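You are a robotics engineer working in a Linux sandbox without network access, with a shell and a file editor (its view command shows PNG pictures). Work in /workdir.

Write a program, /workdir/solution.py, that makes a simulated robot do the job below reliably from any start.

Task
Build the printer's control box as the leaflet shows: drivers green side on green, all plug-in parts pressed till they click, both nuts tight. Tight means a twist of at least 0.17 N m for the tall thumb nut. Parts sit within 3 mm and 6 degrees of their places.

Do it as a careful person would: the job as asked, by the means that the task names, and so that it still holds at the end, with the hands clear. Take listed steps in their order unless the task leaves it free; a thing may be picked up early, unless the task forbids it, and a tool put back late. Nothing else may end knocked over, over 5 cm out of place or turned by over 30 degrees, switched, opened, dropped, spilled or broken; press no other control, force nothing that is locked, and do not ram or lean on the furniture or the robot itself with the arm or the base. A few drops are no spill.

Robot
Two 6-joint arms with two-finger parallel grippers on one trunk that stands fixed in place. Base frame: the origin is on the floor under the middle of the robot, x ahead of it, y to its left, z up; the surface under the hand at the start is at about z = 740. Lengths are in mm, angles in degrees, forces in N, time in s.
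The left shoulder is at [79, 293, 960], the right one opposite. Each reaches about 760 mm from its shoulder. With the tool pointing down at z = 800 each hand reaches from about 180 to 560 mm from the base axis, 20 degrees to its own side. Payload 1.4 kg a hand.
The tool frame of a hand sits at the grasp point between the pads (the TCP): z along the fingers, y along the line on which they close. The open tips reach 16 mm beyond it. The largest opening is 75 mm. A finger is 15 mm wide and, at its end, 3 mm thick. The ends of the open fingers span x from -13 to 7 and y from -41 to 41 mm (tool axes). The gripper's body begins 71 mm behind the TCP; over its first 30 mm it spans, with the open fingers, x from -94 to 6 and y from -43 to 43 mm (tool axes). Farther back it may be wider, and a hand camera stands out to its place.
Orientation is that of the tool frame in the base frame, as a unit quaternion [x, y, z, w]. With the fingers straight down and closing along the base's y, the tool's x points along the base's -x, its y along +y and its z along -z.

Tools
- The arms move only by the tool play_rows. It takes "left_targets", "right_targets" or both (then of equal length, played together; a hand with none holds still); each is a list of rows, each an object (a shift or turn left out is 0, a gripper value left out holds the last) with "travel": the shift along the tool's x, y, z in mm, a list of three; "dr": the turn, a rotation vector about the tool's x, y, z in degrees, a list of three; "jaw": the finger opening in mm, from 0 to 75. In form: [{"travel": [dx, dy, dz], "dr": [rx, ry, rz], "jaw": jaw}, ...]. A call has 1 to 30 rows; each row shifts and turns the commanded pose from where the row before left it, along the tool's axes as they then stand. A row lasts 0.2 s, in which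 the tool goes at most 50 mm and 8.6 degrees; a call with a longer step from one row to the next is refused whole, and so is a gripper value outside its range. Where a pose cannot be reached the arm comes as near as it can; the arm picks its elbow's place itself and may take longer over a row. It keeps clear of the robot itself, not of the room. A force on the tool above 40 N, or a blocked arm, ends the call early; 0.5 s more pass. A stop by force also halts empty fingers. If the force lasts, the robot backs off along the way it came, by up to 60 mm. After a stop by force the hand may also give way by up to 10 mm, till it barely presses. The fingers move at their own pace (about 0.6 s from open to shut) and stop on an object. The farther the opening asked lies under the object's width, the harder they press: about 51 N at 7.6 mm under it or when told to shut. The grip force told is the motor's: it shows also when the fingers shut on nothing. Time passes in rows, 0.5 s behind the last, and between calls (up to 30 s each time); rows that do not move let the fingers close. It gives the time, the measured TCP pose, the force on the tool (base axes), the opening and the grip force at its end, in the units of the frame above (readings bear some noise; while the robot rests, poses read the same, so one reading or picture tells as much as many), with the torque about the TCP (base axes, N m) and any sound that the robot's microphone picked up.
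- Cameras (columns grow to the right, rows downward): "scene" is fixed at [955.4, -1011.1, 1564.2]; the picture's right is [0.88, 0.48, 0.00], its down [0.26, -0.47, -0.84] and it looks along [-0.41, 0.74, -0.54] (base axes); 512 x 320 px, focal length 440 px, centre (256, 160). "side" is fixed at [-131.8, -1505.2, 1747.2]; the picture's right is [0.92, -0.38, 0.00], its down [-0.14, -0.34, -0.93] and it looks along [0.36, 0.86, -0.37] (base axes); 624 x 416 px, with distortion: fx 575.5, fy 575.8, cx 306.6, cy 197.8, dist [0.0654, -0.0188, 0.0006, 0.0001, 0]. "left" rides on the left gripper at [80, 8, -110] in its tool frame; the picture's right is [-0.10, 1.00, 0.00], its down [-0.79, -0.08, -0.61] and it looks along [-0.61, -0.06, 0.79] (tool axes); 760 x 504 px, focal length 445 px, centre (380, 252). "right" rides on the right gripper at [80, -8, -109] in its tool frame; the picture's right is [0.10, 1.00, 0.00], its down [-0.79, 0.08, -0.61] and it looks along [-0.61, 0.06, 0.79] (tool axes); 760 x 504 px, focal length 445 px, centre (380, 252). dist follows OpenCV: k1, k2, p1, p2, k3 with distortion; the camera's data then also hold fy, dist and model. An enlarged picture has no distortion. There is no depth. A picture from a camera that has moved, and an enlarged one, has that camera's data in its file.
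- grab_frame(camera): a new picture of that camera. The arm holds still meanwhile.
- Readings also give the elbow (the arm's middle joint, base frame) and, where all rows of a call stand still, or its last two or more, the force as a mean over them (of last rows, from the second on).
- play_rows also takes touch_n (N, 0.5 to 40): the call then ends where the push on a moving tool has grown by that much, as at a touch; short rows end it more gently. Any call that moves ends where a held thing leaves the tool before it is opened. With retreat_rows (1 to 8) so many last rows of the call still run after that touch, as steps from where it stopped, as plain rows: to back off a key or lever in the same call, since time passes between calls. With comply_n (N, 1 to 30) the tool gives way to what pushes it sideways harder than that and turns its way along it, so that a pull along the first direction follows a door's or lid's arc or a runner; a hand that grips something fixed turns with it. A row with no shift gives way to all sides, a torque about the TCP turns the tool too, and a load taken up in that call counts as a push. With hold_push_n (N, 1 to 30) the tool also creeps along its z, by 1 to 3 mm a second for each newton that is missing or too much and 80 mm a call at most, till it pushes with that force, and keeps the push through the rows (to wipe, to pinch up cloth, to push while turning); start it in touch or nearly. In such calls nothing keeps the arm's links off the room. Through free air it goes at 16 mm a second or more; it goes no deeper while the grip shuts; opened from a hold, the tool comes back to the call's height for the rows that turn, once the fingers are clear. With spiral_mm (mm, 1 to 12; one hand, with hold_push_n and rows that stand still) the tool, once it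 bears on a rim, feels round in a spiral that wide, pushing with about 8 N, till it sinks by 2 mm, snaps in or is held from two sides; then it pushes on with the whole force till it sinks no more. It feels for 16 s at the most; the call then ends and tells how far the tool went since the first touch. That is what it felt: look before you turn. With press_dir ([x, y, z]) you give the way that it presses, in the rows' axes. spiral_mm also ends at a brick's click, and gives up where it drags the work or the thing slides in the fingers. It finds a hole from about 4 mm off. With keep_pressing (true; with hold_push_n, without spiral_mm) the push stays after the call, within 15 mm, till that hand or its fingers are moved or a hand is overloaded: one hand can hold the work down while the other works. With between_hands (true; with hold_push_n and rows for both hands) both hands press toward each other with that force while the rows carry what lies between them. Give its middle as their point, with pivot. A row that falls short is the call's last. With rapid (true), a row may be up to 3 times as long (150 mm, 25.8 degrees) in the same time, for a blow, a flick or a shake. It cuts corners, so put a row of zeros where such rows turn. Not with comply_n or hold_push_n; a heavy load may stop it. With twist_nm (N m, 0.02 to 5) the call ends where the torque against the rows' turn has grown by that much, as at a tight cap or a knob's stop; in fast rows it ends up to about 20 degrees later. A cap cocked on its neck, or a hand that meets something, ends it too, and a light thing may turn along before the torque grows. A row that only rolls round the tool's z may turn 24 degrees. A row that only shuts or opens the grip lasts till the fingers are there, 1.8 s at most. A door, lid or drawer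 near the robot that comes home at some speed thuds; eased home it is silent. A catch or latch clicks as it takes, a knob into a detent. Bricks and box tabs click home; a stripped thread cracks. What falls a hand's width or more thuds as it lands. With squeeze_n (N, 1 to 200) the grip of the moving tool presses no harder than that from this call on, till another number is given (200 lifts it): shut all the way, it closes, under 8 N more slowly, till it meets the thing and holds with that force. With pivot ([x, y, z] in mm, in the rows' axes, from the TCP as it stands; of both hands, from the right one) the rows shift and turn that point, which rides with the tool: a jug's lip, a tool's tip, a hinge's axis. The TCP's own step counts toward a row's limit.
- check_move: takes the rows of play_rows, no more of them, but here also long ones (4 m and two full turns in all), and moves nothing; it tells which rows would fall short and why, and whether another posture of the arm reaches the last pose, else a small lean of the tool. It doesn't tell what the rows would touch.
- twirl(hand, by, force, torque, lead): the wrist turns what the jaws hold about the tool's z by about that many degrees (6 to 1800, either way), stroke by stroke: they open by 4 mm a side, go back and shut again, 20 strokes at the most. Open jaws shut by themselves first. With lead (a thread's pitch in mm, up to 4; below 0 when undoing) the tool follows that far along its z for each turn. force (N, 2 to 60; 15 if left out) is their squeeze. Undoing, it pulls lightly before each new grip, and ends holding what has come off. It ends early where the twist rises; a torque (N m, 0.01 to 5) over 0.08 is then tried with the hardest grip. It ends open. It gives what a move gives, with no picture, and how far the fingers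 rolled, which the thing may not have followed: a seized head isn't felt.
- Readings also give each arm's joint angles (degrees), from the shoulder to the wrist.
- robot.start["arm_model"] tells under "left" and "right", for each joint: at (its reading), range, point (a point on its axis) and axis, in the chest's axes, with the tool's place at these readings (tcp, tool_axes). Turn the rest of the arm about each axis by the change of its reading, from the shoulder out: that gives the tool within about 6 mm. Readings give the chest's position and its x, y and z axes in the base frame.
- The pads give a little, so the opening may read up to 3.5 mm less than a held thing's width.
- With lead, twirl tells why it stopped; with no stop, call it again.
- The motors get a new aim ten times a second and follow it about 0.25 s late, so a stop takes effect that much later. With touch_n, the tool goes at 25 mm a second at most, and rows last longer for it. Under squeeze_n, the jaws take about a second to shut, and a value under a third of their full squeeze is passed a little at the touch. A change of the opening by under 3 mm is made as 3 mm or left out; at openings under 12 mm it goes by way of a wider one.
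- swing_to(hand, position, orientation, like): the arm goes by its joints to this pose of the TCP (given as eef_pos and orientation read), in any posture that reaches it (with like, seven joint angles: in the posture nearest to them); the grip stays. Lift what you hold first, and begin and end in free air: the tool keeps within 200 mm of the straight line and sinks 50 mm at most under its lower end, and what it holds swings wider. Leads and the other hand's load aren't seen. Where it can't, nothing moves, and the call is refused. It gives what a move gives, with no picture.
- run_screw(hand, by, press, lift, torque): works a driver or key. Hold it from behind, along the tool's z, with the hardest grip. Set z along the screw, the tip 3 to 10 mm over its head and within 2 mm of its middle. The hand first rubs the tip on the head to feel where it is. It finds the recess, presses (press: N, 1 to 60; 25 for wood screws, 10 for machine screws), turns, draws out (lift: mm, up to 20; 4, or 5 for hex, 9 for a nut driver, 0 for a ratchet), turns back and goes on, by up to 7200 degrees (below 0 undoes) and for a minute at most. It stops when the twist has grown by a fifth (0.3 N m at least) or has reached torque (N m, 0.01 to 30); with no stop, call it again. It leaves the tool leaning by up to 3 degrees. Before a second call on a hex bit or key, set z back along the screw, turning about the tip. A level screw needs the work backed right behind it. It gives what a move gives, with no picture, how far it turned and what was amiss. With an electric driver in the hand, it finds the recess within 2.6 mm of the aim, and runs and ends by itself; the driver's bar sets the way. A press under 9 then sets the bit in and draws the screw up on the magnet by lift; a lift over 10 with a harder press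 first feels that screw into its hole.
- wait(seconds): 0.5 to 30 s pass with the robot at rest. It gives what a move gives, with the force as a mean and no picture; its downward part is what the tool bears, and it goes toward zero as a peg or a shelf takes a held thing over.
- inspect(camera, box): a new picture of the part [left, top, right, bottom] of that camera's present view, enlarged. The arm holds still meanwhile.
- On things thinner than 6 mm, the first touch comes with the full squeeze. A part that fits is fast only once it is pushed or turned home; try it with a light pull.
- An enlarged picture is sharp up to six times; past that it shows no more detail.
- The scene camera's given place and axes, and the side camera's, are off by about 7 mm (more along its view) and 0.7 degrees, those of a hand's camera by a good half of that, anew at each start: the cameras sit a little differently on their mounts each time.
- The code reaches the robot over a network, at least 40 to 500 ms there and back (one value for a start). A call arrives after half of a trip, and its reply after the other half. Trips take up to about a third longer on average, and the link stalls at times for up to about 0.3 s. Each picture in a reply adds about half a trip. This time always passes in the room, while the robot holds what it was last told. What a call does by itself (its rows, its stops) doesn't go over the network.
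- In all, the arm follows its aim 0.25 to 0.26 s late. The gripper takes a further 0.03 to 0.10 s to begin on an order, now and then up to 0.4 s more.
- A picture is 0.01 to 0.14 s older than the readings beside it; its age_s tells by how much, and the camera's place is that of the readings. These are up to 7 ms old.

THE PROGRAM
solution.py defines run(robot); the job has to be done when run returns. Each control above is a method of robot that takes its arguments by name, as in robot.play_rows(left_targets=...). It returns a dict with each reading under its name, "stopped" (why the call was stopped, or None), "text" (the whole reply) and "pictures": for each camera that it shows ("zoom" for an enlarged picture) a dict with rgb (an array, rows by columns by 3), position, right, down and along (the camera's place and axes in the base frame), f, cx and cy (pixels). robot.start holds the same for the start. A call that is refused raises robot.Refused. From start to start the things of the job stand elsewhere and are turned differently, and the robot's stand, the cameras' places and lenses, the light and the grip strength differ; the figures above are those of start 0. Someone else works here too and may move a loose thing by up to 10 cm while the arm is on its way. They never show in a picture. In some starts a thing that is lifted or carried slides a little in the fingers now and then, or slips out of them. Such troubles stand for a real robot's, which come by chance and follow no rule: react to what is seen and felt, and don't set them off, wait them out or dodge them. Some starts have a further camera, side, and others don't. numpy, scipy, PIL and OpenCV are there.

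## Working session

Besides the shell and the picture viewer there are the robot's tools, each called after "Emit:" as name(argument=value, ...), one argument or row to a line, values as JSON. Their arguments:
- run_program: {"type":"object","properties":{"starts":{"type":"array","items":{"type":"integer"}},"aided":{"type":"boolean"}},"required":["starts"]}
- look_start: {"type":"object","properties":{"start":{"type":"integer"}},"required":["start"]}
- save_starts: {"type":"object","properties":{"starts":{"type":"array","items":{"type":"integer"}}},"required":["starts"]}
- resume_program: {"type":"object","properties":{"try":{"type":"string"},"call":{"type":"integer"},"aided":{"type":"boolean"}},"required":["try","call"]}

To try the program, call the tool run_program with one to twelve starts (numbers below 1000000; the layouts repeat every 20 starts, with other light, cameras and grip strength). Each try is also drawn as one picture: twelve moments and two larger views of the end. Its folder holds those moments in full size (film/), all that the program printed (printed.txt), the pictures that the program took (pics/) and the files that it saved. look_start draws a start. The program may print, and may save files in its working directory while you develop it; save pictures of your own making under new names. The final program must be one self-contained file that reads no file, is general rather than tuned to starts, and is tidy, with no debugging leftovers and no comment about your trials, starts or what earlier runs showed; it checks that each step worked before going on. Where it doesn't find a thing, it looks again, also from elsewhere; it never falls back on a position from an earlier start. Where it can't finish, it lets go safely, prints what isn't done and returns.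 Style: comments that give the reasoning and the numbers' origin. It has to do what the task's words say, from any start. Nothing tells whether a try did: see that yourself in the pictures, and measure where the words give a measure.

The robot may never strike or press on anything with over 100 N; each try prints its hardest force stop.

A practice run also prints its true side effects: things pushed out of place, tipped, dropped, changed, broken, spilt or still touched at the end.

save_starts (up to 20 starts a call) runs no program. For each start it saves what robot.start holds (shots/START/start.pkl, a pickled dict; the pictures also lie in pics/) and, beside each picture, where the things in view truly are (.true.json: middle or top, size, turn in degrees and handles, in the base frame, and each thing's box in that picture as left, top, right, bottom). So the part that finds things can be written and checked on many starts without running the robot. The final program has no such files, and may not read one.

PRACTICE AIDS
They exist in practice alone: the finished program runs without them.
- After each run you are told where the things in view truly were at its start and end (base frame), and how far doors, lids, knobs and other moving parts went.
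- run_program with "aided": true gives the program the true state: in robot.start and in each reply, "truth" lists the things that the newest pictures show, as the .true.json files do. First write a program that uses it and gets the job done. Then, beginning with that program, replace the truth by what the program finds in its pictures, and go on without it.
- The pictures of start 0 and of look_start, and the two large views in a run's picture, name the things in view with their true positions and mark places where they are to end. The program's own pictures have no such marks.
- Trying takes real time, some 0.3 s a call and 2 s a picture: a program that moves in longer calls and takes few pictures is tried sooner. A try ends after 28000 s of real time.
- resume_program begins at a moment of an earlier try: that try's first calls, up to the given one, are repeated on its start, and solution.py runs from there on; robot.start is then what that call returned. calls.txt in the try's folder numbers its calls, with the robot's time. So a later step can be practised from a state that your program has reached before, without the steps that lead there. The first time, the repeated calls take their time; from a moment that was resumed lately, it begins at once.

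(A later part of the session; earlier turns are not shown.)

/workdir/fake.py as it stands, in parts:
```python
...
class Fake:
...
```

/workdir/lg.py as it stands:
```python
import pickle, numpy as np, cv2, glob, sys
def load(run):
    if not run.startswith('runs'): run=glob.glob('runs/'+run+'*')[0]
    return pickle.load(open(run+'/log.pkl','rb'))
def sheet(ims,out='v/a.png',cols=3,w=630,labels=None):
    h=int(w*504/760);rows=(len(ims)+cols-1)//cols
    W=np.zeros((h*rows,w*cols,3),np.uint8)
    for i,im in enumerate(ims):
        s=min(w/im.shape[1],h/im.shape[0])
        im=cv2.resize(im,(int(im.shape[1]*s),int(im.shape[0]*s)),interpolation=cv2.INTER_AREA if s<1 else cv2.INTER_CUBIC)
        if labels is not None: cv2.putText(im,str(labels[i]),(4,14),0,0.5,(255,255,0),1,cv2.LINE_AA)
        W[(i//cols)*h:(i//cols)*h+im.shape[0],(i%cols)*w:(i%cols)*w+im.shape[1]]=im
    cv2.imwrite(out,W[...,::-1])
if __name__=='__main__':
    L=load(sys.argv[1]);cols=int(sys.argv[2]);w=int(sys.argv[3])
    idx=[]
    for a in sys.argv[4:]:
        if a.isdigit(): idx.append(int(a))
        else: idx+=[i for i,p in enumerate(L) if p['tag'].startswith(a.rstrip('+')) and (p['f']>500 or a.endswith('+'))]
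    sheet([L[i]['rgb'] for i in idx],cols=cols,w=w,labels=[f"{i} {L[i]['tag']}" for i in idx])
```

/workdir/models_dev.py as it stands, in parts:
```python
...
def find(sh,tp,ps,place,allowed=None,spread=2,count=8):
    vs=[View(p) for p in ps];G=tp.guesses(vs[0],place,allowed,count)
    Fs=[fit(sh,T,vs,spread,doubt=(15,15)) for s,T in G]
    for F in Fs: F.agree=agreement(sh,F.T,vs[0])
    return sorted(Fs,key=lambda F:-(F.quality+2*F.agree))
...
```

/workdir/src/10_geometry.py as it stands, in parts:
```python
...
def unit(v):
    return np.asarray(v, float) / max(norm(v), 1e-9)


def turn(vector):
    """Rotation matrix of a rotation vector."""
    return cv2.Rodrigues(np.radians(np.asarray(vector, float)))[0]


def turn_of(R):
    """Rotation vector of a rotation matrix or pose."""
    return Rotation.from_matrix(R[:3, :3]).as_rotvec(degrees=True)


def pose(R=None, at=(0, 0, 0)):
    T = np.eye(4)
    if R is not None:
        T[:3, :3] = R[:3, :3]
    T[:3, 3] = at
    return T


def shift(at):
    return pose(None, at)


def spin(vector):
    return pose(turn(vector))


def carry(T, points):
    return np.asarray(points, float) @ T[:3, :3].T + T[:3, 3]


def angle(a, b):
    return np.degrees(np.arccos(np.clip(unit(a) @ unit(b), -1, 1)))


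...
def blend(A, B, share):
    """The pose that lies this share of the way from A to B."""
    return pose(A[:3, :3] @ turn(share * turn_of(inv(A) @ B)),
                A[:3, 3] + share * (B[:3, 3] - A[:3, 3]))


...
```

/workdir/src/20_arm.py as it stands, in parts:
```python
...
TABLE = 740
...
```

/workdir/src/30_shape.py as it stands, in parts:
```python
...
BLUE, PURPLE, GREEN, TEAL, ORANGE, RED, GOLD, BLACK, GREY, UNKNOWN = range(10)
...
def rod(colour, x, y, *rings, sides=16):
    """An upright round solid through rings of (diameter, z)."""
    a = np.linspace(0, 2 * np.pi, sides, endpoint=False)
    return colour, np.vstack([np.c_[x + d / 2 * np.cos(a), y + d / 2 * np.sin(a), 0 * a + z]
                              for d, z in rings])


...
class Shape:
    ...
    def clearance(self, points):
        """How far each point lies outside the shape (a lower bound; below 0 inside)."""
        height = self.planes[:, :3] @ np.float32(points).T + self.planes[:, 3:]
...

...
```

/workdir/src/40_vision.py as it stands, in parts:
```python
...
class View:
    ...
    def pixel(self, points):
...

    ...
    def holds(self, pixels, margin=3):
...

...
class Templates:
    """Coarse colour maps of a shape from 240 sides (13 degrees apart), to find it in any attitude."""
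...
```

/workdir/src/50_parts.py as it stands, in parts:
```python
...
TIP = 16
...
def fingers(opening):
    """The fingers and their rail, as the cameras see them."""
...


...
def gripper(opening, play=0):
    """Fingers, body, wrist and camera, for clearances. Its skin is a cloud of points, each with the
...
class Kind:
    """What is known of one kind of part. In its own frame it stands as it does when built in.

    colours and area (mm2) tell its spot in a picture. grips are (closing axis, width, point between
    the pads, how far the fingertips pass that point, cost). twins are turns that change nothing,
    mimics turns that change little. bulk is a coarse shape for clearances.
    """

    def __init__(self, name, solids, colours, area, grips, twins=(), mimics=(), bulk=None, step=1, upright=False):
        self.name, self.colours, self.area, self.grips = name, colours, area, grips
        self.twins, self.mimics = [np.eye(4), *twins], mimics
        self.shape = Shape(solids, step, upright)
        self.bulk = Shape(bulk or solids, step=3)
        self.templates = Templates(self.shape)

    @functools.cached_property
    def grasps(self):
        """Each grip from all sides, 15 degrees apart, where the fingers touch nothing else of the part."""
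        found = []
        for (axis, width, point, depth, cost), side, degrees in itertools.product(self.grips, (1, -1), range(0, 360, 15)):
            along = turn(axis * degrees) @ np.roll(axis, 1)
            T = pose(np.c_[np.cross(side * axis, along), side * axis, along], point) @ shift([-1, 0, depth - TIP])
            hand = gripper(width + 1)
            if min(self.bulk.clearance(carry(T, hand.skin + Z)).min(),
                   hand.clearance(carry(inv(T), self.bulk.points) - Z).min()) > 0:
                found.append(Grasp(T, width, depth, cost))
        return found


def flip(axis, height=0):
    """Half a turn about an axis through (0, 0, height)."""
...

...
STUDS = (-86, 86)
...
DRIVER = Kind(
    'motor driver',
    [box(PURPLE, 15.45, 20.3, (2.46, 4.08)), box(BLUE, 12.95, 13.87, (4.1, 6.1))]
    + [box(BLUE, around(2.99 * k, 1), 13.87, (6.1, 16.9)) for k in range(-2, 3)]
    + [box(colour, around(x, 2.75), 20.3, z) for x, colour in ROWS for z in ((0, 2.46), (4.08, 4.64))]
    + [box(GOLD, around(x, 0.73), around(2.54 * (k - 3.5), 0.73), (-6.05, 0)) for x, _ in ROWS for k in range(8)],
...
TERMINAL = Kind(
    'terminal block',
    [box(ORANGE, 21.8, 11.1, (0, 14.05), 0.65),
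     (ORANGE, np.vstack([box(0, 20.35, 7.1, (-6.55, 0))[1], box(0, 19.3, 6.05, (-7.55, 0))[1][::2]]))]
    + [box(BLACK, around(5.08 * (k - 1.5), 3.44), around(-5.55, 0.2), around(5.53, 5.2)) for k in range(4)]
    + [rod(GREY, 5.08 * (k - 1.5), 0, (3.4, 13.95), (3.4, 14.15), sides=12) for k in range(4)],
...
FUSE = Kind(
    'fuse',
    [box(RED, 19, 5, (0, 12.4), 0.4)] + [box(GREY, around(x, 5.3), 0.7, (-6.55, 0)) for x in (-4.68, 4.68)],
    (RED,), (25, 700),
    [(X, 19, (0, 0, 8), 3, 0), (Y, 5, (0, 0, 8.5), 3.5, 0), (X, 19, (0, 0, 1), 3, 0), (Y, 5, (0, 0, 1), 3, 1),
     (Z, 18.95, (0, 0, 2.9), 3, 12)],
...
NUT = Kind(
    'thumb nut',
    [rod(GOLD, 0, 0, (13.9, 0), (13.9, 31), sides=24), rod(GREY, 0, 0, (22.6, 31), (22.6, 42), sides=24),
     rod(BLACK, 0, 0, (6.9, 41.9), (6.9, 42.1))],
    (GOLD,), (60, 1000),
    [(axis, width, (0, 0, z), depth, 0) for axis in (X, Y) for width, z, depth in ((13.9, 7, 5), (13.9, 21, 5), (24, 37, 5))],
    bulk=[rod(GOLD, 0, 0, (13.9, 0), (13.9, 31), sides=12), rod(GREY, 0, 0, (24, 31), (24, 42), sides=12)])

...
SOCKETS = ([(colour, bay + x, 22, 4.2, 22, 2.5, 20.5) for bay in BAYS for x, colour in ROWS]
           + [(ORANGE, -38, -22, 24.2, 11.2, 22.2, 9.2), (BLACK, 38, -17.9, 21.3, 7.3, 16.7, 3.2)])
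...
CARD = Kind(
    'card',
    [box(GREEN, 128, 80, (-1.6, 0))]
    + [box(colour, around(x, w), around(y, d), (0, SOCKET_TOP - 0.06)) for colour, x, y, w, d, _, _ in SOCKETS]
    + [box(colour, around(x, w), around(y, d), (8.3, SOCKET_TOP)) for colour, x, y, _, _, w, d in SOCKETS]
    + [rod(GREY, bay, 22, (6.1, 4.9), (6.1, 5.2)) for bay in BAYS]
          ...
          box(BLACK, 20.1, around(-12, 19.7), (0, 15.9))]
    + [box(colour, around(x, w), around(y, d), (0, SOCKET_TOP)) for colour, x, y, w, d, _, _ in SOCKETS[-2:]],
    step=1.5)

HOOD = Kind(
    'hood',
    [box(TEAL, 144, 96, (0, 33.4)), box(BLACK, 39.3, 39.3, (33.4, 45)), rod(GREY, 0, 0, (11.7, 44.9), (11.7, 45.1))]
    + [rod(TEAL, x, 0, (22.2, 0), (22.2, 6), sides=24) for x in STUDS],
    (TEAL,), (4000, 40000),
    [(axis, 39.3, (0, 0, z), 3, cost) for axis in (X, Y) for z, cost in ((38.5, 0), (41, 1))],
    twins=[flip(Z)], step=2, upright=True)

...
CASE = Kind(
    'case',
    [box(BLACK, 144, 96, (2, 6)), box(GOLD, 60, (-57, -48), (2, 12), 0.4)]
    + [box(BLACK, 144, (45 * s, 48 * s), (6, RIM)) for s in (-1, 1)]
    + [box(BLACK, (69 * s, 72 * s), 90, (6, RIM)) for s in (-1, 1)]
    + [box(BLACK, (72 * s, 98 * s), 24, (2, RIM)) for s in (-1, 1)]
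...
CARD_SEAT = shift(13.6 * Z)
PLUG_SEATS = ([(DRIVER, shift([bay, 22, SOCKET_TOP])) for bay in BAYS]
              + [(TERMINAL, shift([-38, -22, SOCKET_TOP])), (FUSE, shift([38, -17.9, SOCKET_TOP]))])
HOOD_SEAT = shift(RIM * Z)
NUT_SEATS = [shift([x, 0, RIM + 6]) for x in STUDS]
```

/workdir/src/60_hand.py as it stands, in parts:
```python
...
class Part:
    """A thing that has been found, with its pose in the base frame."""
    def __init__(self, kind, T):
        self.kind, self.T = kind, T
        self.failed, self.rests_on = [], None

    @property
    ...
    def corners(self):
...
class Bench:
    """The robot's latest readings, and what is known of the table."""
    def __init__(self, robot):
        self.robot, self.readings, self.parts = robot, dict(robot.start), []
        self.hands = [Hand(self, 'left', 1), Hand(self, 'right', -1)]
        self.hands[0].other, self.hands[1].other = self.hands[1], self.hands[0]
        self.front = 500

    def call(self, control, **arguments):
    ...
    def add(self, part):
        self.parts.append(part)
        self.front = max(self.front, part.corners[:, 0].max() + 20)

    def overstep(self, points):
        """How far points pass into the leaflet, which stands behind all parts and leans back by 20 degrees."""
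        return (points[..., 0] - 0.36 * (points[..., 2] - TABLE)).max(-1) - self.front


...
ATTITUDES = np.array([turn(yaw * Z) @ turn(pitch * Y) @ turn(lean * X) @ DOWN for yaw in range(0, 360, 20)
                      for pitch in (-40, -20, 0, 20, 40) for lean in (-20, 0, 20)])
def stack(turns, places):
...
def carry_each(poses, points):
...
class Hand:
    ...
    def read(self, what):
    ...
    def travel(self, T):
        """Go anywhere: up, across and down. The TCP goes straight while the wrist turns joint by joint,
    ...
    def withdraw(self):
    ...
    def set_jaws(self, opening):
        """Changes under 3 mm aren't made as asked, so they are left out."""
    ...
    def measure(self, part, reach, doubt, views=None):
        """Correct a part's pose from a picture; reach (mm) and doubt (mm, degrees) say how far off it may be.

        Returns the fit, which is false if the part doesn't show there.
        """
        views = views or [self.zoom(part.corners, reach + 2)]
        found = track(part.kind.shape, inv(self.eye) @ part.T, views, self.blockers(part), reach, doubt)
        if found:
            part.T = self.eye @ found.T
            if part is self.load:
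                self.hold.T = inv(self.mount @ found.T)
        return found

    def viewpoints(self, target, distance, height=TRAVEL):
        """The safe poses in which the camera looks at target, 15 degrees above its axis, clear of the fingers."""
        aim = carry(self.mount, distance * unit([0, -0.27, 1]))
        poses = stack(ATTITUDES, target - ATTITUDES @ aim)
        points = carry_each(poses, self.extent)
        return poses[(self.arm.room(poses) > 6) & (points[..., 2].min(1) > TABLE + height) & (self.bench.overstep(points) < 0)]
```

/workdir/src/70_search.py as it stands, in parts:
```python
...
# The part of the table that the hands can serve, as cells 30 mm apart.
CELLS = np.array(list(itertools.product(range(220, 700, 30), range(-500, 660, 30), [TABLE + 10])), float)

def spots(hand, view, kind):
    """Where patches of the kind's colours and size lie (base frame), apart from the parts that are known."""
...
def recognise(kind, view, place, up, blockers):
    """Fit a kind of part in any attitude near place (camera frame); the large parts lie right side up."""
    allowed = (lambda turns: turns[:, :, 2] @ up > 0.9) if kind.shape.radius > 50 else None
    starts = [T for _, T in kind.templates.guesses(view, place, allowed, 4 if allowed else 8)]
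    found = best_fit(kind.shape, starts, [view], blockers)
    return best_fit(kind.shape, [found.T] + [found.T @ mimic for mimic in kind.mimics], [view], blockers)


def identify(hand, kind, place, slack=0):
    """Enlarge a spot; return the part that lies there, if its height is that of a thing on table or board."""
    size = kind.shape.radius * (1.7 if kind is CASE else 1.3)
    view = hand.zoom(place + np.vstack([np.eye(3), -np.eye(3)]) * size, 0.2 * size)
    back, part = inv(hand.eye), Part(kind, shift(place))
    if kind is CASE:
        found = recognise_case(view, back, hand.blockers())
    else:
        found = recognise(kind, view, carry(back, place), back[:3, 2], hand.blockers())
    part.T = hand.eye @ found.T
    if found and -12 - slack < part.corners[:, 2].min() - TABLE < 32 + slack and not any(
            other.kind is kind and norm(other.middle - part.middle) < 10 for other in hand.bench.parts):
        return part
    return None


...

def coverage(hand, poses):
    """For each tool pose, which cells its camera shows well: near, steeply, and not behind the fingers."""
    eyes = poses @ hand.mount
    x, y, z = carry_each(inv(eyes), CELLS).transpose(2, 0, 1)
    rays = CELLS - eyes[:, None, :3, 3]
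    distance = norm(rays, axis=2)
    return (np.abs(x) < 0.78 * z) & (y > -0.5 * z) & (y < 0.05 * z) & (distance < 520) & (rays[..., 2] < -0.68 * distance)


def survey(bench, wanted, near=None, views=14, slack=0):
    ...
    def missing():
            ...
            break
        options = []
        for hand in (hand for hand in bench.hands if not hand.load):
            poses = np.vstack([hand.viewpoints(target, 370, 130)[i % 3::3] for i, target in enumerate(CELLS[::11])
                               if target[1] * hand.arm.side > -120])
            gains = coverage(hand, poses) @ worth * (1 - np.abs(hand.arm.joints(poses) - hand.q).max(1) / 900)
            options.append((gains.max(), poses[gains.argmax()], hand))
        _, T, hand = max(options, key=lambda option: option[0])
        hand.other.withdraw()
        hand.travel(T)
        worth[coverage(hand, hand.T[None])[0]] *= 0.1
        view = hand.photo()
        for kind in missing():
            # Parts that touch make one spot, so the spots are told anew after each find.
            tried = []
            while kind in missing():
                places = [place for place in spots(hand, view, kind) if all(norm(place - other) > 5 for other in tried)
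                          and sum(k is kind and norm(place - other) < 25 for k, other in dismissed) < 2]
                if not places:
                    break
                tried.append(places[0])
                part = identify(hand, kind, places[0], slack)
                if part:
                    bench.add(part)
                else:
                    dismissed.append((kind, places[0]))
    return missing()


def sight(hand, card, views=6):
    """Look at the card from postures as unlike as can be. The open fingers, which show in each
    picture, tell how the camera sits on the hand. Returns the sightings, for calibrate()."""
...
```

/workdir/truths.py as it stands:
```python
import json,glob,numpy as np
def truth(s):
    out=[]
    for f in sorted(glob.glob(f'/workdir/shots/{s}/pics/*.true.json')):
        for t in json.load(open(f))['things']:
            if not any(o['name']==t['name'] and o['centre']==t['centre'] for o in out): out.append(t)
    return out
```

View /workdir/v/a.png

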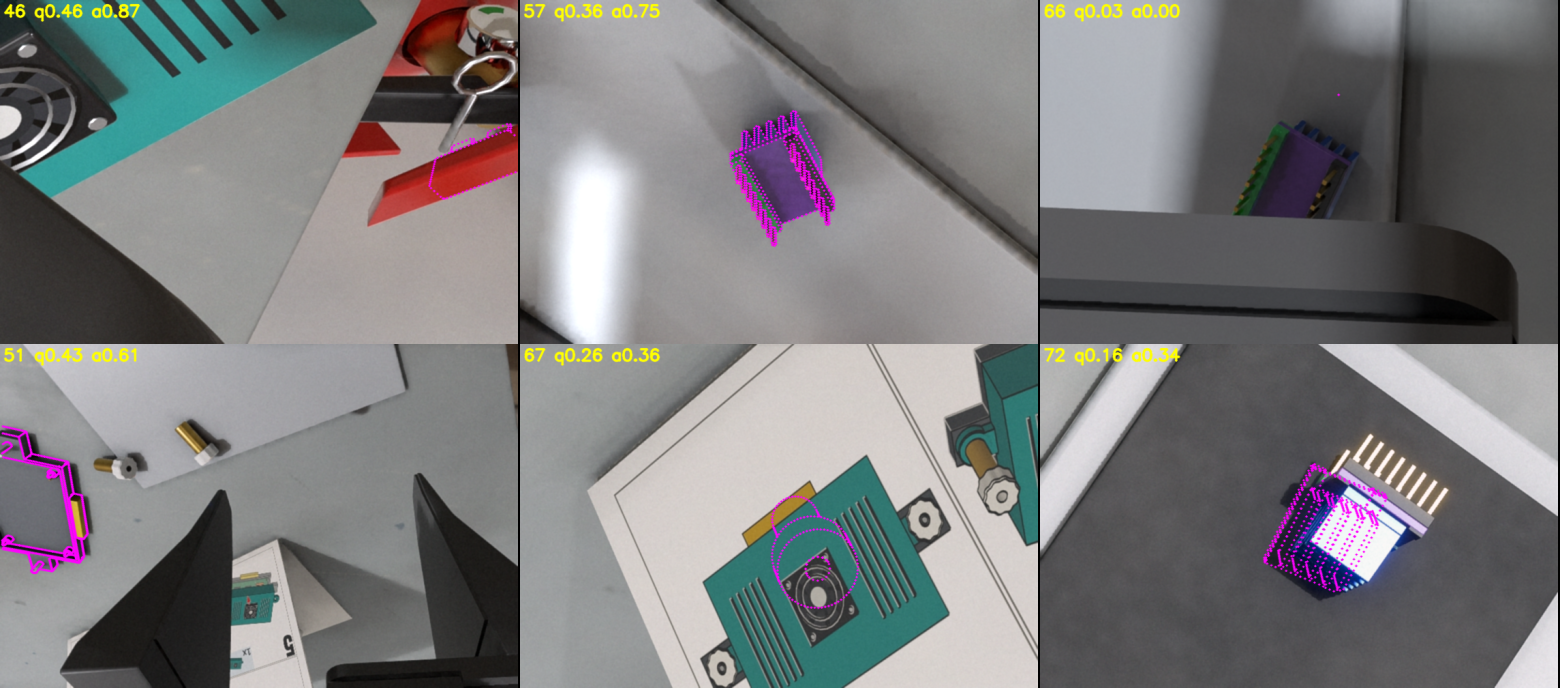

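```bash
cd /workdir && python - <<'EOF'
s=open('src/60_hand.py').read()
s=s.replace("""        self.failed, self.rests_on = [], None
""","""        self.failed = []
""")
s=s.replace("""        self.robot, self.readings, self.parts = robot, dict(robot.start), []
""","""        self.robot, self.readings = robot, dict(robot.start)
        self.parts, self.built = [], []
""").replace("""        self.front = 500
""","""        # Corners of the ground that is known to be free of tall things: at first that before the robot.
        self.ground = np.array([[100, -600], [100, 600], [480, 0]], float)
""").replace("""        self.front = max(self.front, part.corners[:, 0].max() + 20)
""","""        self.ground = np.vstack([self.ground, part.corners[:, :2]])

    def move(self, part, T):
        \"\"\"Note a part's new pose; what has been built moves as one.\"\"\"
        change = T @ inv(part.T)
        for other in self.built if part in self.built else [part]:
            other.T = change @ other.T
""").replace(".max(-1) - self.front",".max(-1) - self.ground[:, 0].max() - 20")
s=s.replace("""            part.T = self.eye @ found.T
""","""            self.bench.move(part, self.eye @ found.T)
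""")
s=s.replace("""        \"\"\"The safe poses in which the camera looks at target, 15 degrees above its axis, clear of the fingers.\"\"\"
        aim = carry(self.mount, distance * unit([0, -0.27, 1]))
        poses = stack(ATTITUDES, target - ATTITUDES @ aim)
""","""        \"\"\"The safe poses in which the camera looks steeply at target, 15 degrees above its axis, over the fingers.\"\"\"
        ray = self.mount[:3, :3] @ unit([0, -0.27, 1])
        turns = ATTITUDES[ATTITUDES[:, 2] @ ray < -0.68]
        poses = stack(turns, target - turns @ (self.mount[:3, 3] + distance * ray))
""")
open('src/60_hand.py','w').write(s)
s=open('src/70_search.py').read()
s=s.replace("""    if found and -12 - slack < part.corners[:, 2].min() - TABLE < 32 + slack and not any(
            other.kind is kind and norm(other.middle - part.middle) < 10 for other in hand.bench.parts):
        return part
    return None
""","""    whole = view.holds(view.pixel(carry(found.T, kind.shape.corners))).mean() > (0.5 if kind is CASE else 0.9)
    new = all(other.kind is not kind or norm(other.middle - part.middle) > 10 for other in hand.bench.parts)
    lying = -20 - slack < part.corners[:, 2].min() - TABLE < 35 + slack
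    return part if found and found.quality > 0.32 and whole and new and lying else None
""")
s=s.replace("""def coverage(hand, poses):
    \"\"\"For each tool pose, which cells its camera shows well: near, steeply, and not behind the fingers.\"\"\"
    eyes = poses @ hand.mount
    x, y, z = carry_each(inv(eyes), CELLS).transpose(2, 0, 1)
    rays = CELLS - eyes[:, None, :3, 3]
    distance = norm(rays, axis=2)
    return (np.abs(x) < 0.78 * z) & (y > -0.5 * z) & (y < 0.05 * z) & (distance < 520) & (rays[..., 2] < -0.68 * distance)
""","""def coverage(hand, poses, points=CELLS):
    \"\"\"For each tool pose, which points its camera shows well: near, steeply, and not behind the open fingers.\"\"\"
    eyes = poses @ hand.mount
    x, y, z = carry_each(inv(eyes), points).transpose(2, 0, 1)
    rays = points - eyes[:, None, :3, 3]
    distance = norm(rays, axis=2)
    free = (y < -0.15 * z) | (np.abs(x) < 0.2 * z) & (y < 0.3 * z) | (np.abs(x) > 0.5 * z + y) & (y < 0.1 * z)
    return free & (np.abs(x) < 0.78 * z) & (y > -0.52 * z) & (distance < 520) & (rays[..., 2] < -0.62 * distance)
""")
a=s.index("        for kind in missing():\n            # Parts that touch");b=s.index("    return missing()")
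s=s[:a]+"""        for kind in missing():
            # Parts that touch make one spot, so the spots are told anew after each find.
            tried = []
            while kind in missing():
                places = [place for place in spots(hand, view, kind) if all(norm(place - other) > 5 for other in tried)
                          and sum(k is kind and norm(place - other) < 25 for k, other in dismissed) < 2]
                if not places:
                    break
                place = places[0]
                tried.append(place)
                if coverage(hand, hand.T[None], place[None]).all():
                    part = identify(hand, kind, place, slack)
                    if part:
                        bench.add(part)
                        continue
                    dismissed.append((kind, place))
                # Ill seen from here: worth a look from elsewhere.
                worth[norm(CELLS - place, axis=1).argmin()] += 0.05 * worth.sum() * (kind in missing())
"""+s[b:]
s=s.replace("""        hand.other.withdraw()
        hand.travel(T)
        worth""","""        hand.other.withdraw()
        hand.travel(T)
        hand.set_jaws(75)
        worth""")
s=s.replace("range(220, 700, 30)","range(190, 700, 30)")
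open('src/70_search.py','w').write(s)
EOF
cat > src/80_plan.py <<'EOF'


# ---------------------------------------------------------------------------
# Planning: which hand takes a part how, and how it is turned by passing it from hand to hand.
# Costs are on one scale, on which a handover counts 10; what can't be done costs infinity.
# ---------------------------------------------------------------------------

# The fingers come up to a part this far from it on each side, and look first from this far back.
PLAY, STANDOFF = 4, 45


def over(values, limit):
    return np.maximum(values - limit, 0)


def reach_cost(hand, *stacks):
    """The cost of being in each of several poses: near a joint's end the soft arm falls short."""
    room = np.min([hand.arm.room(poses) for poses in stacks], axis=0)
    return np.where(room > 2, 0.04 * over(14, room) ** 2, np.inf)


def tilt_of(poses):
    return np.degrees(np.arccos(np.clip(-poses[..., 2, 2], -1, 1)))


def crowding(bench, part, T, width):
    """The cost of the hand's nearness, at pose T, to the other parts, the leaflet and unknown ground."""
    hand = gripper(round(width), PLAY)
    skin, least = carry(T, hand.skin), 10
    for other in bench.parts:
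        if other is not part and norm(other.middle - T[:3, 3]) < other.kind.shape.radius + 110:
            bulk, back = other.kind.bulk, inv(other.T)
            least = min(least, (bulk.clearance(carry(back, skin)) - hand.slack).min(),
                        hand.clearance(carry(inv(T) @ other.T, bulk.points)).min())
    if bench.overstep(skin) > 10:
        return np.inf
    sides = ConvexHull(bench.ground).equations
    beyond = (skin[skin[:, 2] < TABLE + Hand.TRAVEL, :2] @ sides[:, :2].T + sides[:, 2]).max(initial=0)
    return over(3.5, least) ** 2 + 0.2 * over(beyond, 15) + 0.3 * over(bench.overstep(skin), -10)


def pick_options(hand, part):
    """For each grasp of a lying part, its cost and the tool's pose in the part's frame.

    The hand may lean sideways a little, since the part lines up with the pads as they shut,
    and may stay higher to keep the fingertips above whatever the part lies on.
    """
    grasps, floor = part.kind.grasps, part.corners[:, 2].min()
    costs, chosen = np.full(len(grasps), np.inf), [None] * len(grasps)
    for skew in (0, -8, 8, -16, 16):
        poses = part.T @ np.array([grasp.T for grasp in grasps]) @ shift(12 * Z) @ spin(skew * X) @ shift(-12 * Z)
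        lift = np.array([over(floor + 0.7, carry(T, gripper(round(grasp.width), PLAY).corners)[:, 2].min())
                         for T, grasp in zip(poses, grasps)])
        poses[:, 2, 3] += lift
        rough = (reach_cost(hand, poses, poses @ shift(-STANDOFF * Z)) + (tilt_of(poses) / 22) ** 2
                 + (skew / 6) ** 2 + 0.6 * lift ** 2 + [grasp.cost for grasp in grasps])
        for i, grasp in enumerate(grasps):
            if rough[i] < costs[i] and lift[i] < grasp.depth + 1 and tilt_of(poses[i]) < 55:
                cost = (rough[i] + crowding(hand.bench, part, poses[i], grasp.width)
                        + 8 * sum(map(grasp.resembles, part.failed)))
                if cost < costs[i]:
                    costs[i], chosen[i] = cost, inv(part.T) @ poses[i]
    return costs, chosen


def finish_options(hand, part, grasps, seat, check=True):
    """For each grasp, the cost of setting the part on its seat with it, and the seat's best twin."""
    kind, costs = part.kind, []
    for twin in kind.twins:
        poses = seat @ twin @ np.array([grasp.T for grasp in grasps])
        stacks = [poses, shift(30 * Z) @ poses]
        if kind is NUT:
            stacks += [poses @ spin(degrees * Z) for degrees in (-45, 45)]
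        cost = reach_cost(hand, *stacks) + (tilt_of(poses) / kind.lean) ** 2 * 9 + [grasp.cost for grasp in grasps]
        cost[tilt_of(poses) > kind.lean] = np.inf
        for i in np.flatnonzero(np.isfinite(cost) & check):
            near = crowding(hand.bench, part, poses[i], grasps[i].width)
            cost[i] += near if near < 9 else np.inf
        costs.append(cost)
    return np.min(costs, axis=0), [seat @ kind.twins[i] for i in np.argmin(costs, axis=0)]


def pass_costs(gives, takes):
    """The cost of passing a part from each of some grasps to each of others: the hands must not touch."""
    def nearest(these, those):
        hands = [gripper(round(grasp.width), PLAY) for grasp in those]
        skin = np.vstack([carry(grasp.T, hand.skin) for grasp, hand in zip(those, hands)])
        slack, first = np.concatenate([hand.slack for hand in hands]), np.cumsum([0] + [len(h.skin) for h in hands[:-1]])
        return np.array([np.minimum.reduceat(gripper(round(g.width), PLAY).clearance(carry(inv(g.T), skin)) - slack, first)
                         for g in these])

    least = nearest(gives, takes)
    least = np.minimum(least, (least if gives is takes else nearest(takes, gives)).T)
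    return np.where(least > 0.8, 10 + 1.5 * over(4, least) ** 2 + [grasp.cost for grasp in takes], np.inf)


@functools.lru_cache(None)
def pass_table(kind):
    return pass_costs(kind.grasps, kind.grasps)


def meeting_poses(giver):
    """Poses in which a hand can hold a part out to the other, midway between them and well over the table."""
    places = np.random.default_rng(0).uniform([340, -90, 870], [450, 90, 1010], (12000, 3))
    poses = stack(Rotation.random(len(places), random_state=0).as_matrix(), places)
    poses = poses[poses[:, 1, 2] * giver.arm.side < 0.2]
    return poses[np.isfinite(meeting_cost(giver, poses))]


def meeting_cost(hand, poses):
    cost = reach_cost(hand, poses, poses @ shift(-STANDOFF * Z)) + 4 * over(poses[:, 1, 2] * hand.arm.side, -0.3)
    fine = np.flatnonzero(np.isfinite(cost))
    points = carry_each(poses[fine], gripper(30).corners)
    cost[fine[(points[..., 2].min(1) < TABLE + Hand.TRAVEL) | (hand.bench.overstep(points) > 0)]] = np.inf
    return cost


def meeting(giver, poses, relative):
    """The best of the giver's poses for a taker that stands so relative to it: low, lest a part falls far,
    and away from the table's near edge."""
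    cost = (meeting_cost(giver, poses) + meeting_cost(giver.other, poses @ relative)
            + (poses[:, 2, 3] - 870) / 70 + (450 - poses[:, 0, 3]) / 70)
    return cost.min(), poses[cost.argmin()]
EOF
python - <<'EOF'
s=open('/workdir/src/50_parts.py').read()
s=s.replace("""mimics turns that change little. bulk is a coarse shape for clearances.
    \"\"\"

    def __init__(self, name, solids, colours, area, grips, twins=(), mimics=(), bulk=None, step=1, upright=False):
        self.name, self.colours, self.area, self.grips = name, colours, area, grips
""","""mimics turns that change little. bulk is a coarse shape for clearances. lean is how far (degrees)
    the tool may lean in setting the part in its place.
    \"\"\"

    def __init__(self, name, solids, colours, area, grips, twins=(), mimics=(), bulk=None, lean=33, step=1, upright=False):
        self.name, self.colours, self.area, self.grips, self.lean = name, colours, area, grips, lean
""")
s=s.replace("""    bulk=[rod(GOLD, 0, 0, (13.9, 0), (13.9, 31), sides=12), rod(GREY, 0, 0, (24, 31), (24, 42), sides=12)])""","""    twins=[spin(degrees * Z) for degrees in range(30, 360, 30)],
    bulk=[rod(GOLD, 0, 0, (13.9, 0), (13.9, 31), sides=12), rod(GREY, 0, 0, (24, 31), (24, 42), sides=12)], lean=9)""")
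s=s.replace("""for colour, x, y, w, d, _, _ in SOCKETS[-2:]],
    step=1.5)""","""for colour, x, y, w, d, _, _ in SOCKETS[-2:]],
    lean=48, step=1.5)""").replace("twins=[flip(Z)], step=2","twins=[flip(Z)], lean=48, step=2").replace("""for x in STUDS],
    step=1.5, upright""","""for x in STUDS],
    lean=48, step=1.5, upright""")
open('/workdir/src/50_parts.py','w').write(s)
EOF
cat > /tmp/p2.py <<'EOF'
import sys;sys.path.insert(0,'/workdir')
from dev import *
from fake import Fake
B=Bench(Fake(globals(),2));L,R=B.hands
t=time.time();M=meeting_poses(R);print(len(M),time.time()-t)
for k in (DRIVER,TERMINAL,FUSE,NUT):
    t=time.time();P=pass_table(k);print(k.name,np.isfinite(P).sum(),(P<12).sum(),P.size,time.time()-t)
G=DRIVER.grasps;P=pass_table(DRIVER)
rng=np.random.default_rng(0);I=np.argwhere(P<14);I=I[rng.permutation(len(I))[:300]]
t=time.time();out=[]
for i,j in I:
    rel=inv(G[i].T)@G[j].T;c,T=meeting(R,M,rel);out.append((angle(rel[:3,2],Z),c,T[2,3],T[0,3]))
print((time.time()-t)/300);out=np.array(out)
for a in range(60,181,15):
    o=out[(out[:,0]>=a-7.5)&(out[:,0]<a+7.5)]
    if len(o):print(a,len(o),'inf',np.isinf(o[:,1]).sum(),np.percentile(np.minimum(o[:,1],99),[10,50,90]),np.median(o[:,2:],0))
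EOF
export OMP_NUM_THREADS=1; python /tmp/p2.py
```

```text
1241 0.04090070724487305
motor driver 2208 968 17424 5.513099431991577
terminal block 1680 772 36864 7.707989931106567
fuse 1392 64 57600 12.509055614471436
thumb nut 9856 8192 43264 9.498996019363403
0.008717709382375082
75 4 inf 0 [0.87 0.87 0.99] [910.27 432.24]
90 44 inf 0 [0.6  1.46 2.01] [879.42 391.71]
105 64 inf 0 [0.48 1.04 1.81] [900.95 424.1 ]
120 39 inf 0 [0.68 1.35 2.67] [909.04 414.83]
135 58 inf 0 [0.74 1.11 3.78] [921.67 431.72]
150 37 inf 0 [1.09 1.59 4.45] [943.11 437.19]
165 35 inf 3 [ 3.55  6.67 11.87] [971.06 402.  ]
180 19 inf 19 [99. 99. 99.] [873.96 372.97]
```

```bash
cd /workdir && python - <<'EOF'
s=open('src/80_plan.py').read()
s=s.replace("""    return np.where(least > 0.8, 10 + 1.5 * over(4, least) ** 2 + [grasp.cost for grasp in takes], np.inf)
""","""    # The wrists can't bend far enough for the hands to face each other squarely.
    apart = np.array([[angle(a.T[:3, 2], b.T[:3, 2]) for b in takes] for a in gives])
    cost = 10 + 1.5 * over(4, least) ** 2 + 0.4 * over(apart, 150) + [grasp.cost for grasp in takes]
    return np.where((least > 0.8) & (apart < 167), cost, np.inf)
""").replace("""    apart = np.array([[angle(a.T[:3, 2], b.T[:3, 2]) for b in takes] for a in gives])
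""","""    a, b = (np.array([grasp.T[:3, 2] for grasp in grasps]) for grasps in (gives, takes))
    apart = np.degrees(np.arccos(np.clip(a @ b.T, -1, 1)))
""")
s+='''

def costs_to_go(bench, part, seat):
    """For each hand and grasp, the cost from there to the seat, by three handovers at most."""
    finish = {hand: finish_options(hand, part, part.kind.grasps, seat)[0] for hand in bench.hands}
    costs = finish
    for _ in range(3 * part.kind.small):
        costs = {hand: np.minimum(finish[hand], (pass_table(part.kind) + costs[hand.other]).min(1)) for hand in bench.hands}
    return costs


def case_options(bench, case, loads):
    """Where the case may be pulled to, as (cost of the move, cost of the work there, hand, grasp, pose).

    It only goes toward the robot, along the lane in which it stands, and may be turned. loads are
    the large parts that are still to be put on, with their seats. The plug-in parts need no
    reckoning: where a hand can turn both nuts, it reaches the sockets between them.
    """
    picks = {(hand, part): pick_options(hand, part)[0] for hand in bench.hands for part in [case] + [p for p, _ in loads]}
    nut = Part(NUT, None)

    def work(T):
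        cost = sum(weight * min((picks[hand, part] + finish_options(hand, part, part.kind.grasps, T @ seat, False)[0]).min()
                                for hand in bench.hands).clip(0, 60) for weight, (part, seat) in zip((2, 1), loads))
        axial = [grasp for grasp in NUT.grasps if tilt_of(grasp.T) < 1][:1]
        return cost + sum(min(finish_options(hand, nut, axial, T @ seat, False)[0][0] for hand in bench.hands).clip(0, 30)
                          for seat in NUT_SEATS)

    options, (x, y, z) = [(0, work(case.T), None, None, case.T)], case.T[:3, 3]
    grasps = np.array([grasp.T for grasp in CASE.grasps])
    # At x = 390 it still stands wholly on a table whose edge may be as far out as 310.
    for goal_x, yaw in itertools.product({min(x, 390), min(x, 430)}, range(-180, 180, 15)):
        goal = pose(turn(yaw * Z) @ case.T[:3, :3], [goal_x, y, z])
        way = [blend(case.T, goal, share) @ grasps for share in (0.25, 0.5, 0.75, 1)]
        costs = {hand: picks[hand, case] + reach_cost(hand, *way) for hand in bench.hands}
        hand = min(costs, key=lambda hand: costs[hand].min())
        options.append((3 + costs[hand].min() + abs(yaw) / 45, work(goal), hand, costs[hand].argmin(), goal))
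    return options
'''
open('src/80_plan.py','w').write(s)
s=open('src/50_parts.py').read()
s=s.replace("""        self.templates = Templates(self.shape)
""","""        self.templates = Templates(self.shape)
        self.small = self.shape.radius < 50
""")
open('src/50_parts.py','w').write(s)
s=open('src/70_search.py').read()
s=s.replace("allowed = (lambda turns: turns[:, :, 2] @ up > 0.9) if kind.shape.radius > 50 else None","allowed = None if kind.small else lambda turns: turns[:, :, 2] @ up > 0.9")
open('src/70_search.py','w').write(s)
EOF
cat > /tmp/p3.py <<'EOF'
import sys;sys.path.insert(0,'/workdir')
from dev import *
from fake import Fake
from truths import truth
N={'motor driver':DRIVER,'terminal block':TERMINAL,'flat fuse':FUSE,'tall thumb nut':NUT,'controller card':CARD,'fan hood':HOOD,'controller case':CASE}
def scene(s,seed=0):
    rng=np.random.default_rng(seed);B=Bench(Fake(globals(),s))
    for t in truth(s):
        if t['name'] in N:
            k=N[t['name']];tilt=t['tilt']
            if k is DRIVER and 93<tilt<110: R=turn(t['yaw']*Z)@turn(tilt*Y*rng.choice([-1,1]))
            elif k in(CARD,HOOD): a=rng.uniform(0,6.3);R=turn(np.array([np.cos(a),np.sin(a),0])*tilt)@turn(t['yaw']*Z)
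            else: R=turn(t['yaw']*Z)@turn(tilt*X*rng.choice([-1,1]))
            B.add(Part(k,pose(R,t['centre'])@shift(-k.shape.middle)))
    return B
def desc(g): return 'w%.0f z%.0f a%+.0f'%(g.width,carry(g.T,[1,0,TIP-g.depth])[2],angle(g.T[:3,2],-Z)*np.sign(g.T[2,0]+1e-6))
if __name__=='__main__':
  for s in map(int,sys.argv[1:]):
    B=scene(s);get=lambda k:[p for p in B.parts if p.kind is k]
    case,card,hood=get(CASE)[0],get(CARD)[0],get(HOOD)[0]
    t=time.time();O=case_options(B,case,[(card,CARD_SEAT),(hood,HOOD_SEAT)]);o=min(O,key=lambda o:o[0]+o[1])
    print(s,'stay %.1f'%O[0][1],'move %.1f work %.1f'%o[:2],o[2] and o[2].name,o[4][:2,3],'turn %.0f'%turn_of(o[4]@inv(case.T))[2],'t %.1f'%(time.time()-t),end=' | ')
    case.T=o[4];B.built=[case];out=[]
    for part,seat in [(card,CARD_SEAT)]+[(get(k)[min(i,3) if k is DRIVER else 0],CARD_SEAT@S) for i,(k,S) in enumerate(PLUG_SEATS)]+[(hood,HOOD_SEAT)]+list(zip(get(NUT),NUT_SEATS)):
        C=costs_to_go(B,part,case.T@seat);best=[]
        for h in B.hands:
            c,G=pick_options(h,part);i=(c+C[h]).argmin();best.append((c[i]+C[h][i],c[i],h.name[0],i))
        b=min(best);out.append('%s %s %.0f+%.0f'%(part.kind.name.split()[-1][:4],b[2],b[1],b[0]-b[1]))
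        part.T=case.T@seat
    print(', '.join(out),'t %.0f'%(time.time()-t))
EOF
export OMP_NUM_THREADS=1; (python /tmp/p3.py 0 1 2 3 4 5 6 7 8 9 > /tmp/a.txt 2>&1 &  python /tmp/p3.py 10 11 12 13 14 15 16 17 18 19 > /tmp/b.txt 2>&1; wait); cat /tmp/a.txt /tmp/b.txt
```

```text
0 stay 98.2 move 3.7 work 3.2 left [430.  50.] turn -30 t 2.7 | card r 1+1, driv r 2+10, driv r 2+10, driv r 2+11, driv r 6+13, bloc r 0+2, fuse r 0+20, hood l 0+0, nut l 0+20, nut l 0+10 t 43
1 stay 85.9 move 3.3 work 7.8 left [430.    95.55] turn -15 t 3.8 | card r 3+1, driv r 1+10, driv r 0+10, driv r 3+13, driv r 3+13, bloc r 5+11, fuse r 0+20, hood l 0+0, nut l 0+10, nut l 0+20 t 6
2 stay 34.0 move 3.0 work 4.0 left [430.  153.6] turn -0 t 2.5 | card l 2+0, driv r 6+13, driv r 19+29, driv r 2+10, driv r 0+10, bloc l 2+2, fuse r 1+20, hood l 0+0, nut r 5+10, nut l 0+20 t 4
3 stay 44.1 move 3.7 work 0.0 left [390.    42.51] turn 30 t 2.2 | card r 0+0, driv r 2+10, driv r 1+13, driv r 2+10, driv r 3+10, bloc r 5+13, fuse r 1+26, hood l 0+0, nut r 2+10, nut l 0+10 t 4
4 stay 187.4 move 7.0 work 10.1 left [390.   153.16] turn -75 t 2.8 | card r 1+4, driv r 0+10, driv r 2+10, driv r 2+10, driv r 2+10, bloc r 12+11, fuse l 2+22, hood l 2+0, nut l 0+20, nut l 0+20 t 4
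5 stay 157.4 move 4.5 work 24.4 left [430.   149.72] turn 60 t 2.8 | card r 3+9, driv r 2+10, driv r 2+10, driv r 2+10, driv r 2+10, bloc r 0+11, fuse l 1+22, hood l 2+0, nut l 0+20, nut l 0+20 t 5
6 stay 38.9 move 3.0 work 1.9 left [390.    97.48] turn -0 t 2.4 | card r 0+1, driv r 2+10, driv r 0+10, driv r 0+10, driv r 3+10, bloc r 4+14, fuse r 1+20, hood l 0+0, nut l 0+10, nut l 0+20 t 4
7 stay 31.7 move 3.0 work 0.1 left [390.   51.6] turn -0 t 2.6 | card r 0+0, driv r 2+10, driv r 5+13, driv r 2+10, driv r 2+11, bloc r 1+14, fuse r 6+20, hood l 0+0, nut l 0+20, nut l 0+10 t 4
8 stay 123.6 move 3.7 work 8.7 left [430.   161.64] turn 30 t 2.1 | card l 1+4, driv r 0+10, driv r 2+13, driv r 7+10, driv r 3+13, bloc r 0+11, fuse r 1+20, hood l 0+0, nut l 0+20, nut l 0+20 t 3
9 stay 156.0 move 3.7 work 6.7 left [390.  50.] turn 30 t 2.0 | card r 2+2, driv r 2+10, driv r 0+11, driv r 1+10, driv r 2+10, bloc r 0+11, fuse r 0+20, hood l 0+0, nut l 13+0, nut l 1+10 t 3
10 stay 81.9 move 4.9 work 6.2 left [390. 100.] turn 0 t 2.7 | card r 0+1, driv r 2+10, driv r 3+13, driv r 2+10, driv r 3+13, bloc r 2+15, fuse r 2+20, hood l 2+2, nut l 0+20, nut l 0+10 t 44
11 stay 32.0 move 3.3 work 0.3 left [390.    38.49] turn 15 t 3.0 | card r 0+0, driv r 2+11, driv r 0+10, driv r 11+10, driv r 2+10, bloc r 0+11, fuse r 4+20, hood l 0+0, nut l 0+10, nut r 8+10 t 5
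12 stay 7.4 move 0.0 work 7.4 None [367.11  40.55] turn 0 t 1.8 | card r 4+0, driv r 4+13, driv l 2+10, driv r 0+10, driv r 1+17, bloc r 3+15, fuse r 4+20, hood l 0+0, nut l 9+10, nut l 2+10 t 3
13 stay 2.2 move 0.0 work 2.2 None [388.55 104.77] turn -0 t 1.0 | card r 0+1, driv r 4+10, driv r 2+10, driv r 2+11, driv r 2+13, bloc r 0+11, fuse r 1+20, hood l 0+0, nut l 0+10, nut l 0+20 t 3
14 stay 46.2 move 4.3 work 0.8 left [390.    40.04] turn 60 t 2.5 | card r 0+0, driv r 0+10, driv r 2+10, driv r 2+10, driv r 0+10, bloc r 2+15, fuse l 1+20, hood l 0+0, nut l 4+10, nut r 4+10 t 4
15 stay 2.6 move 0.0 work 2.6 None [355.04 101.01] turn -0 t 2.0 | card r 0+1, driv r 2+10, driv r 3+13, driv r 0+10, driv r 2+11, bloc r 0+11, fuse r 1+20, hood l 0+0, nut l 0+20, nut l 0+20 t 3
16 stay 34.6 move 3.3 work 0.8 left [430.    -0.91] turn 15 t 2.0 | card r 0+0, driv r 2+10, driv r 0+11, driv r 2+10, driv r 0+12, bloc r 0+11, fuse r 1+20, hood l 0+0, nut r 5+10, nut l 0+10 t 3
17 stay 39.4 move 3.0 work 2.2 left [390.   106.64] turn -0 t 2.4 | card r 0+1, driv r 5+13, driv r 2+10, driv r 3+13, driv r 2+10, bloc r 1+14, fuse r 1+20, hood l 0+0, nut r 4+10, nut l 0+20 t 5
18 stay 71.8 move 3.0 work 10.3 left [430. 200.] turn 0 t 1.9 | card l 3+1, driv r 2+11, driv r 2+10, driv r 3+13, driv r 4+13, bloc r 0+11, fuse l 1+22, hood l 2+0, nut l 0+20, nut l 0+20 t 3
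19 stay 32.7 move 3.0 work 2.7 left [390.   151.44] turn 0 t 2.1 | card l 0+1, driv r 1+13, driv r 2+10, driv r 2+10, driv r 3+13, bloc r 3+12, fuse r 1+20, hood l 0+0, nut l 1+20, nut l 0+20 t 3
```

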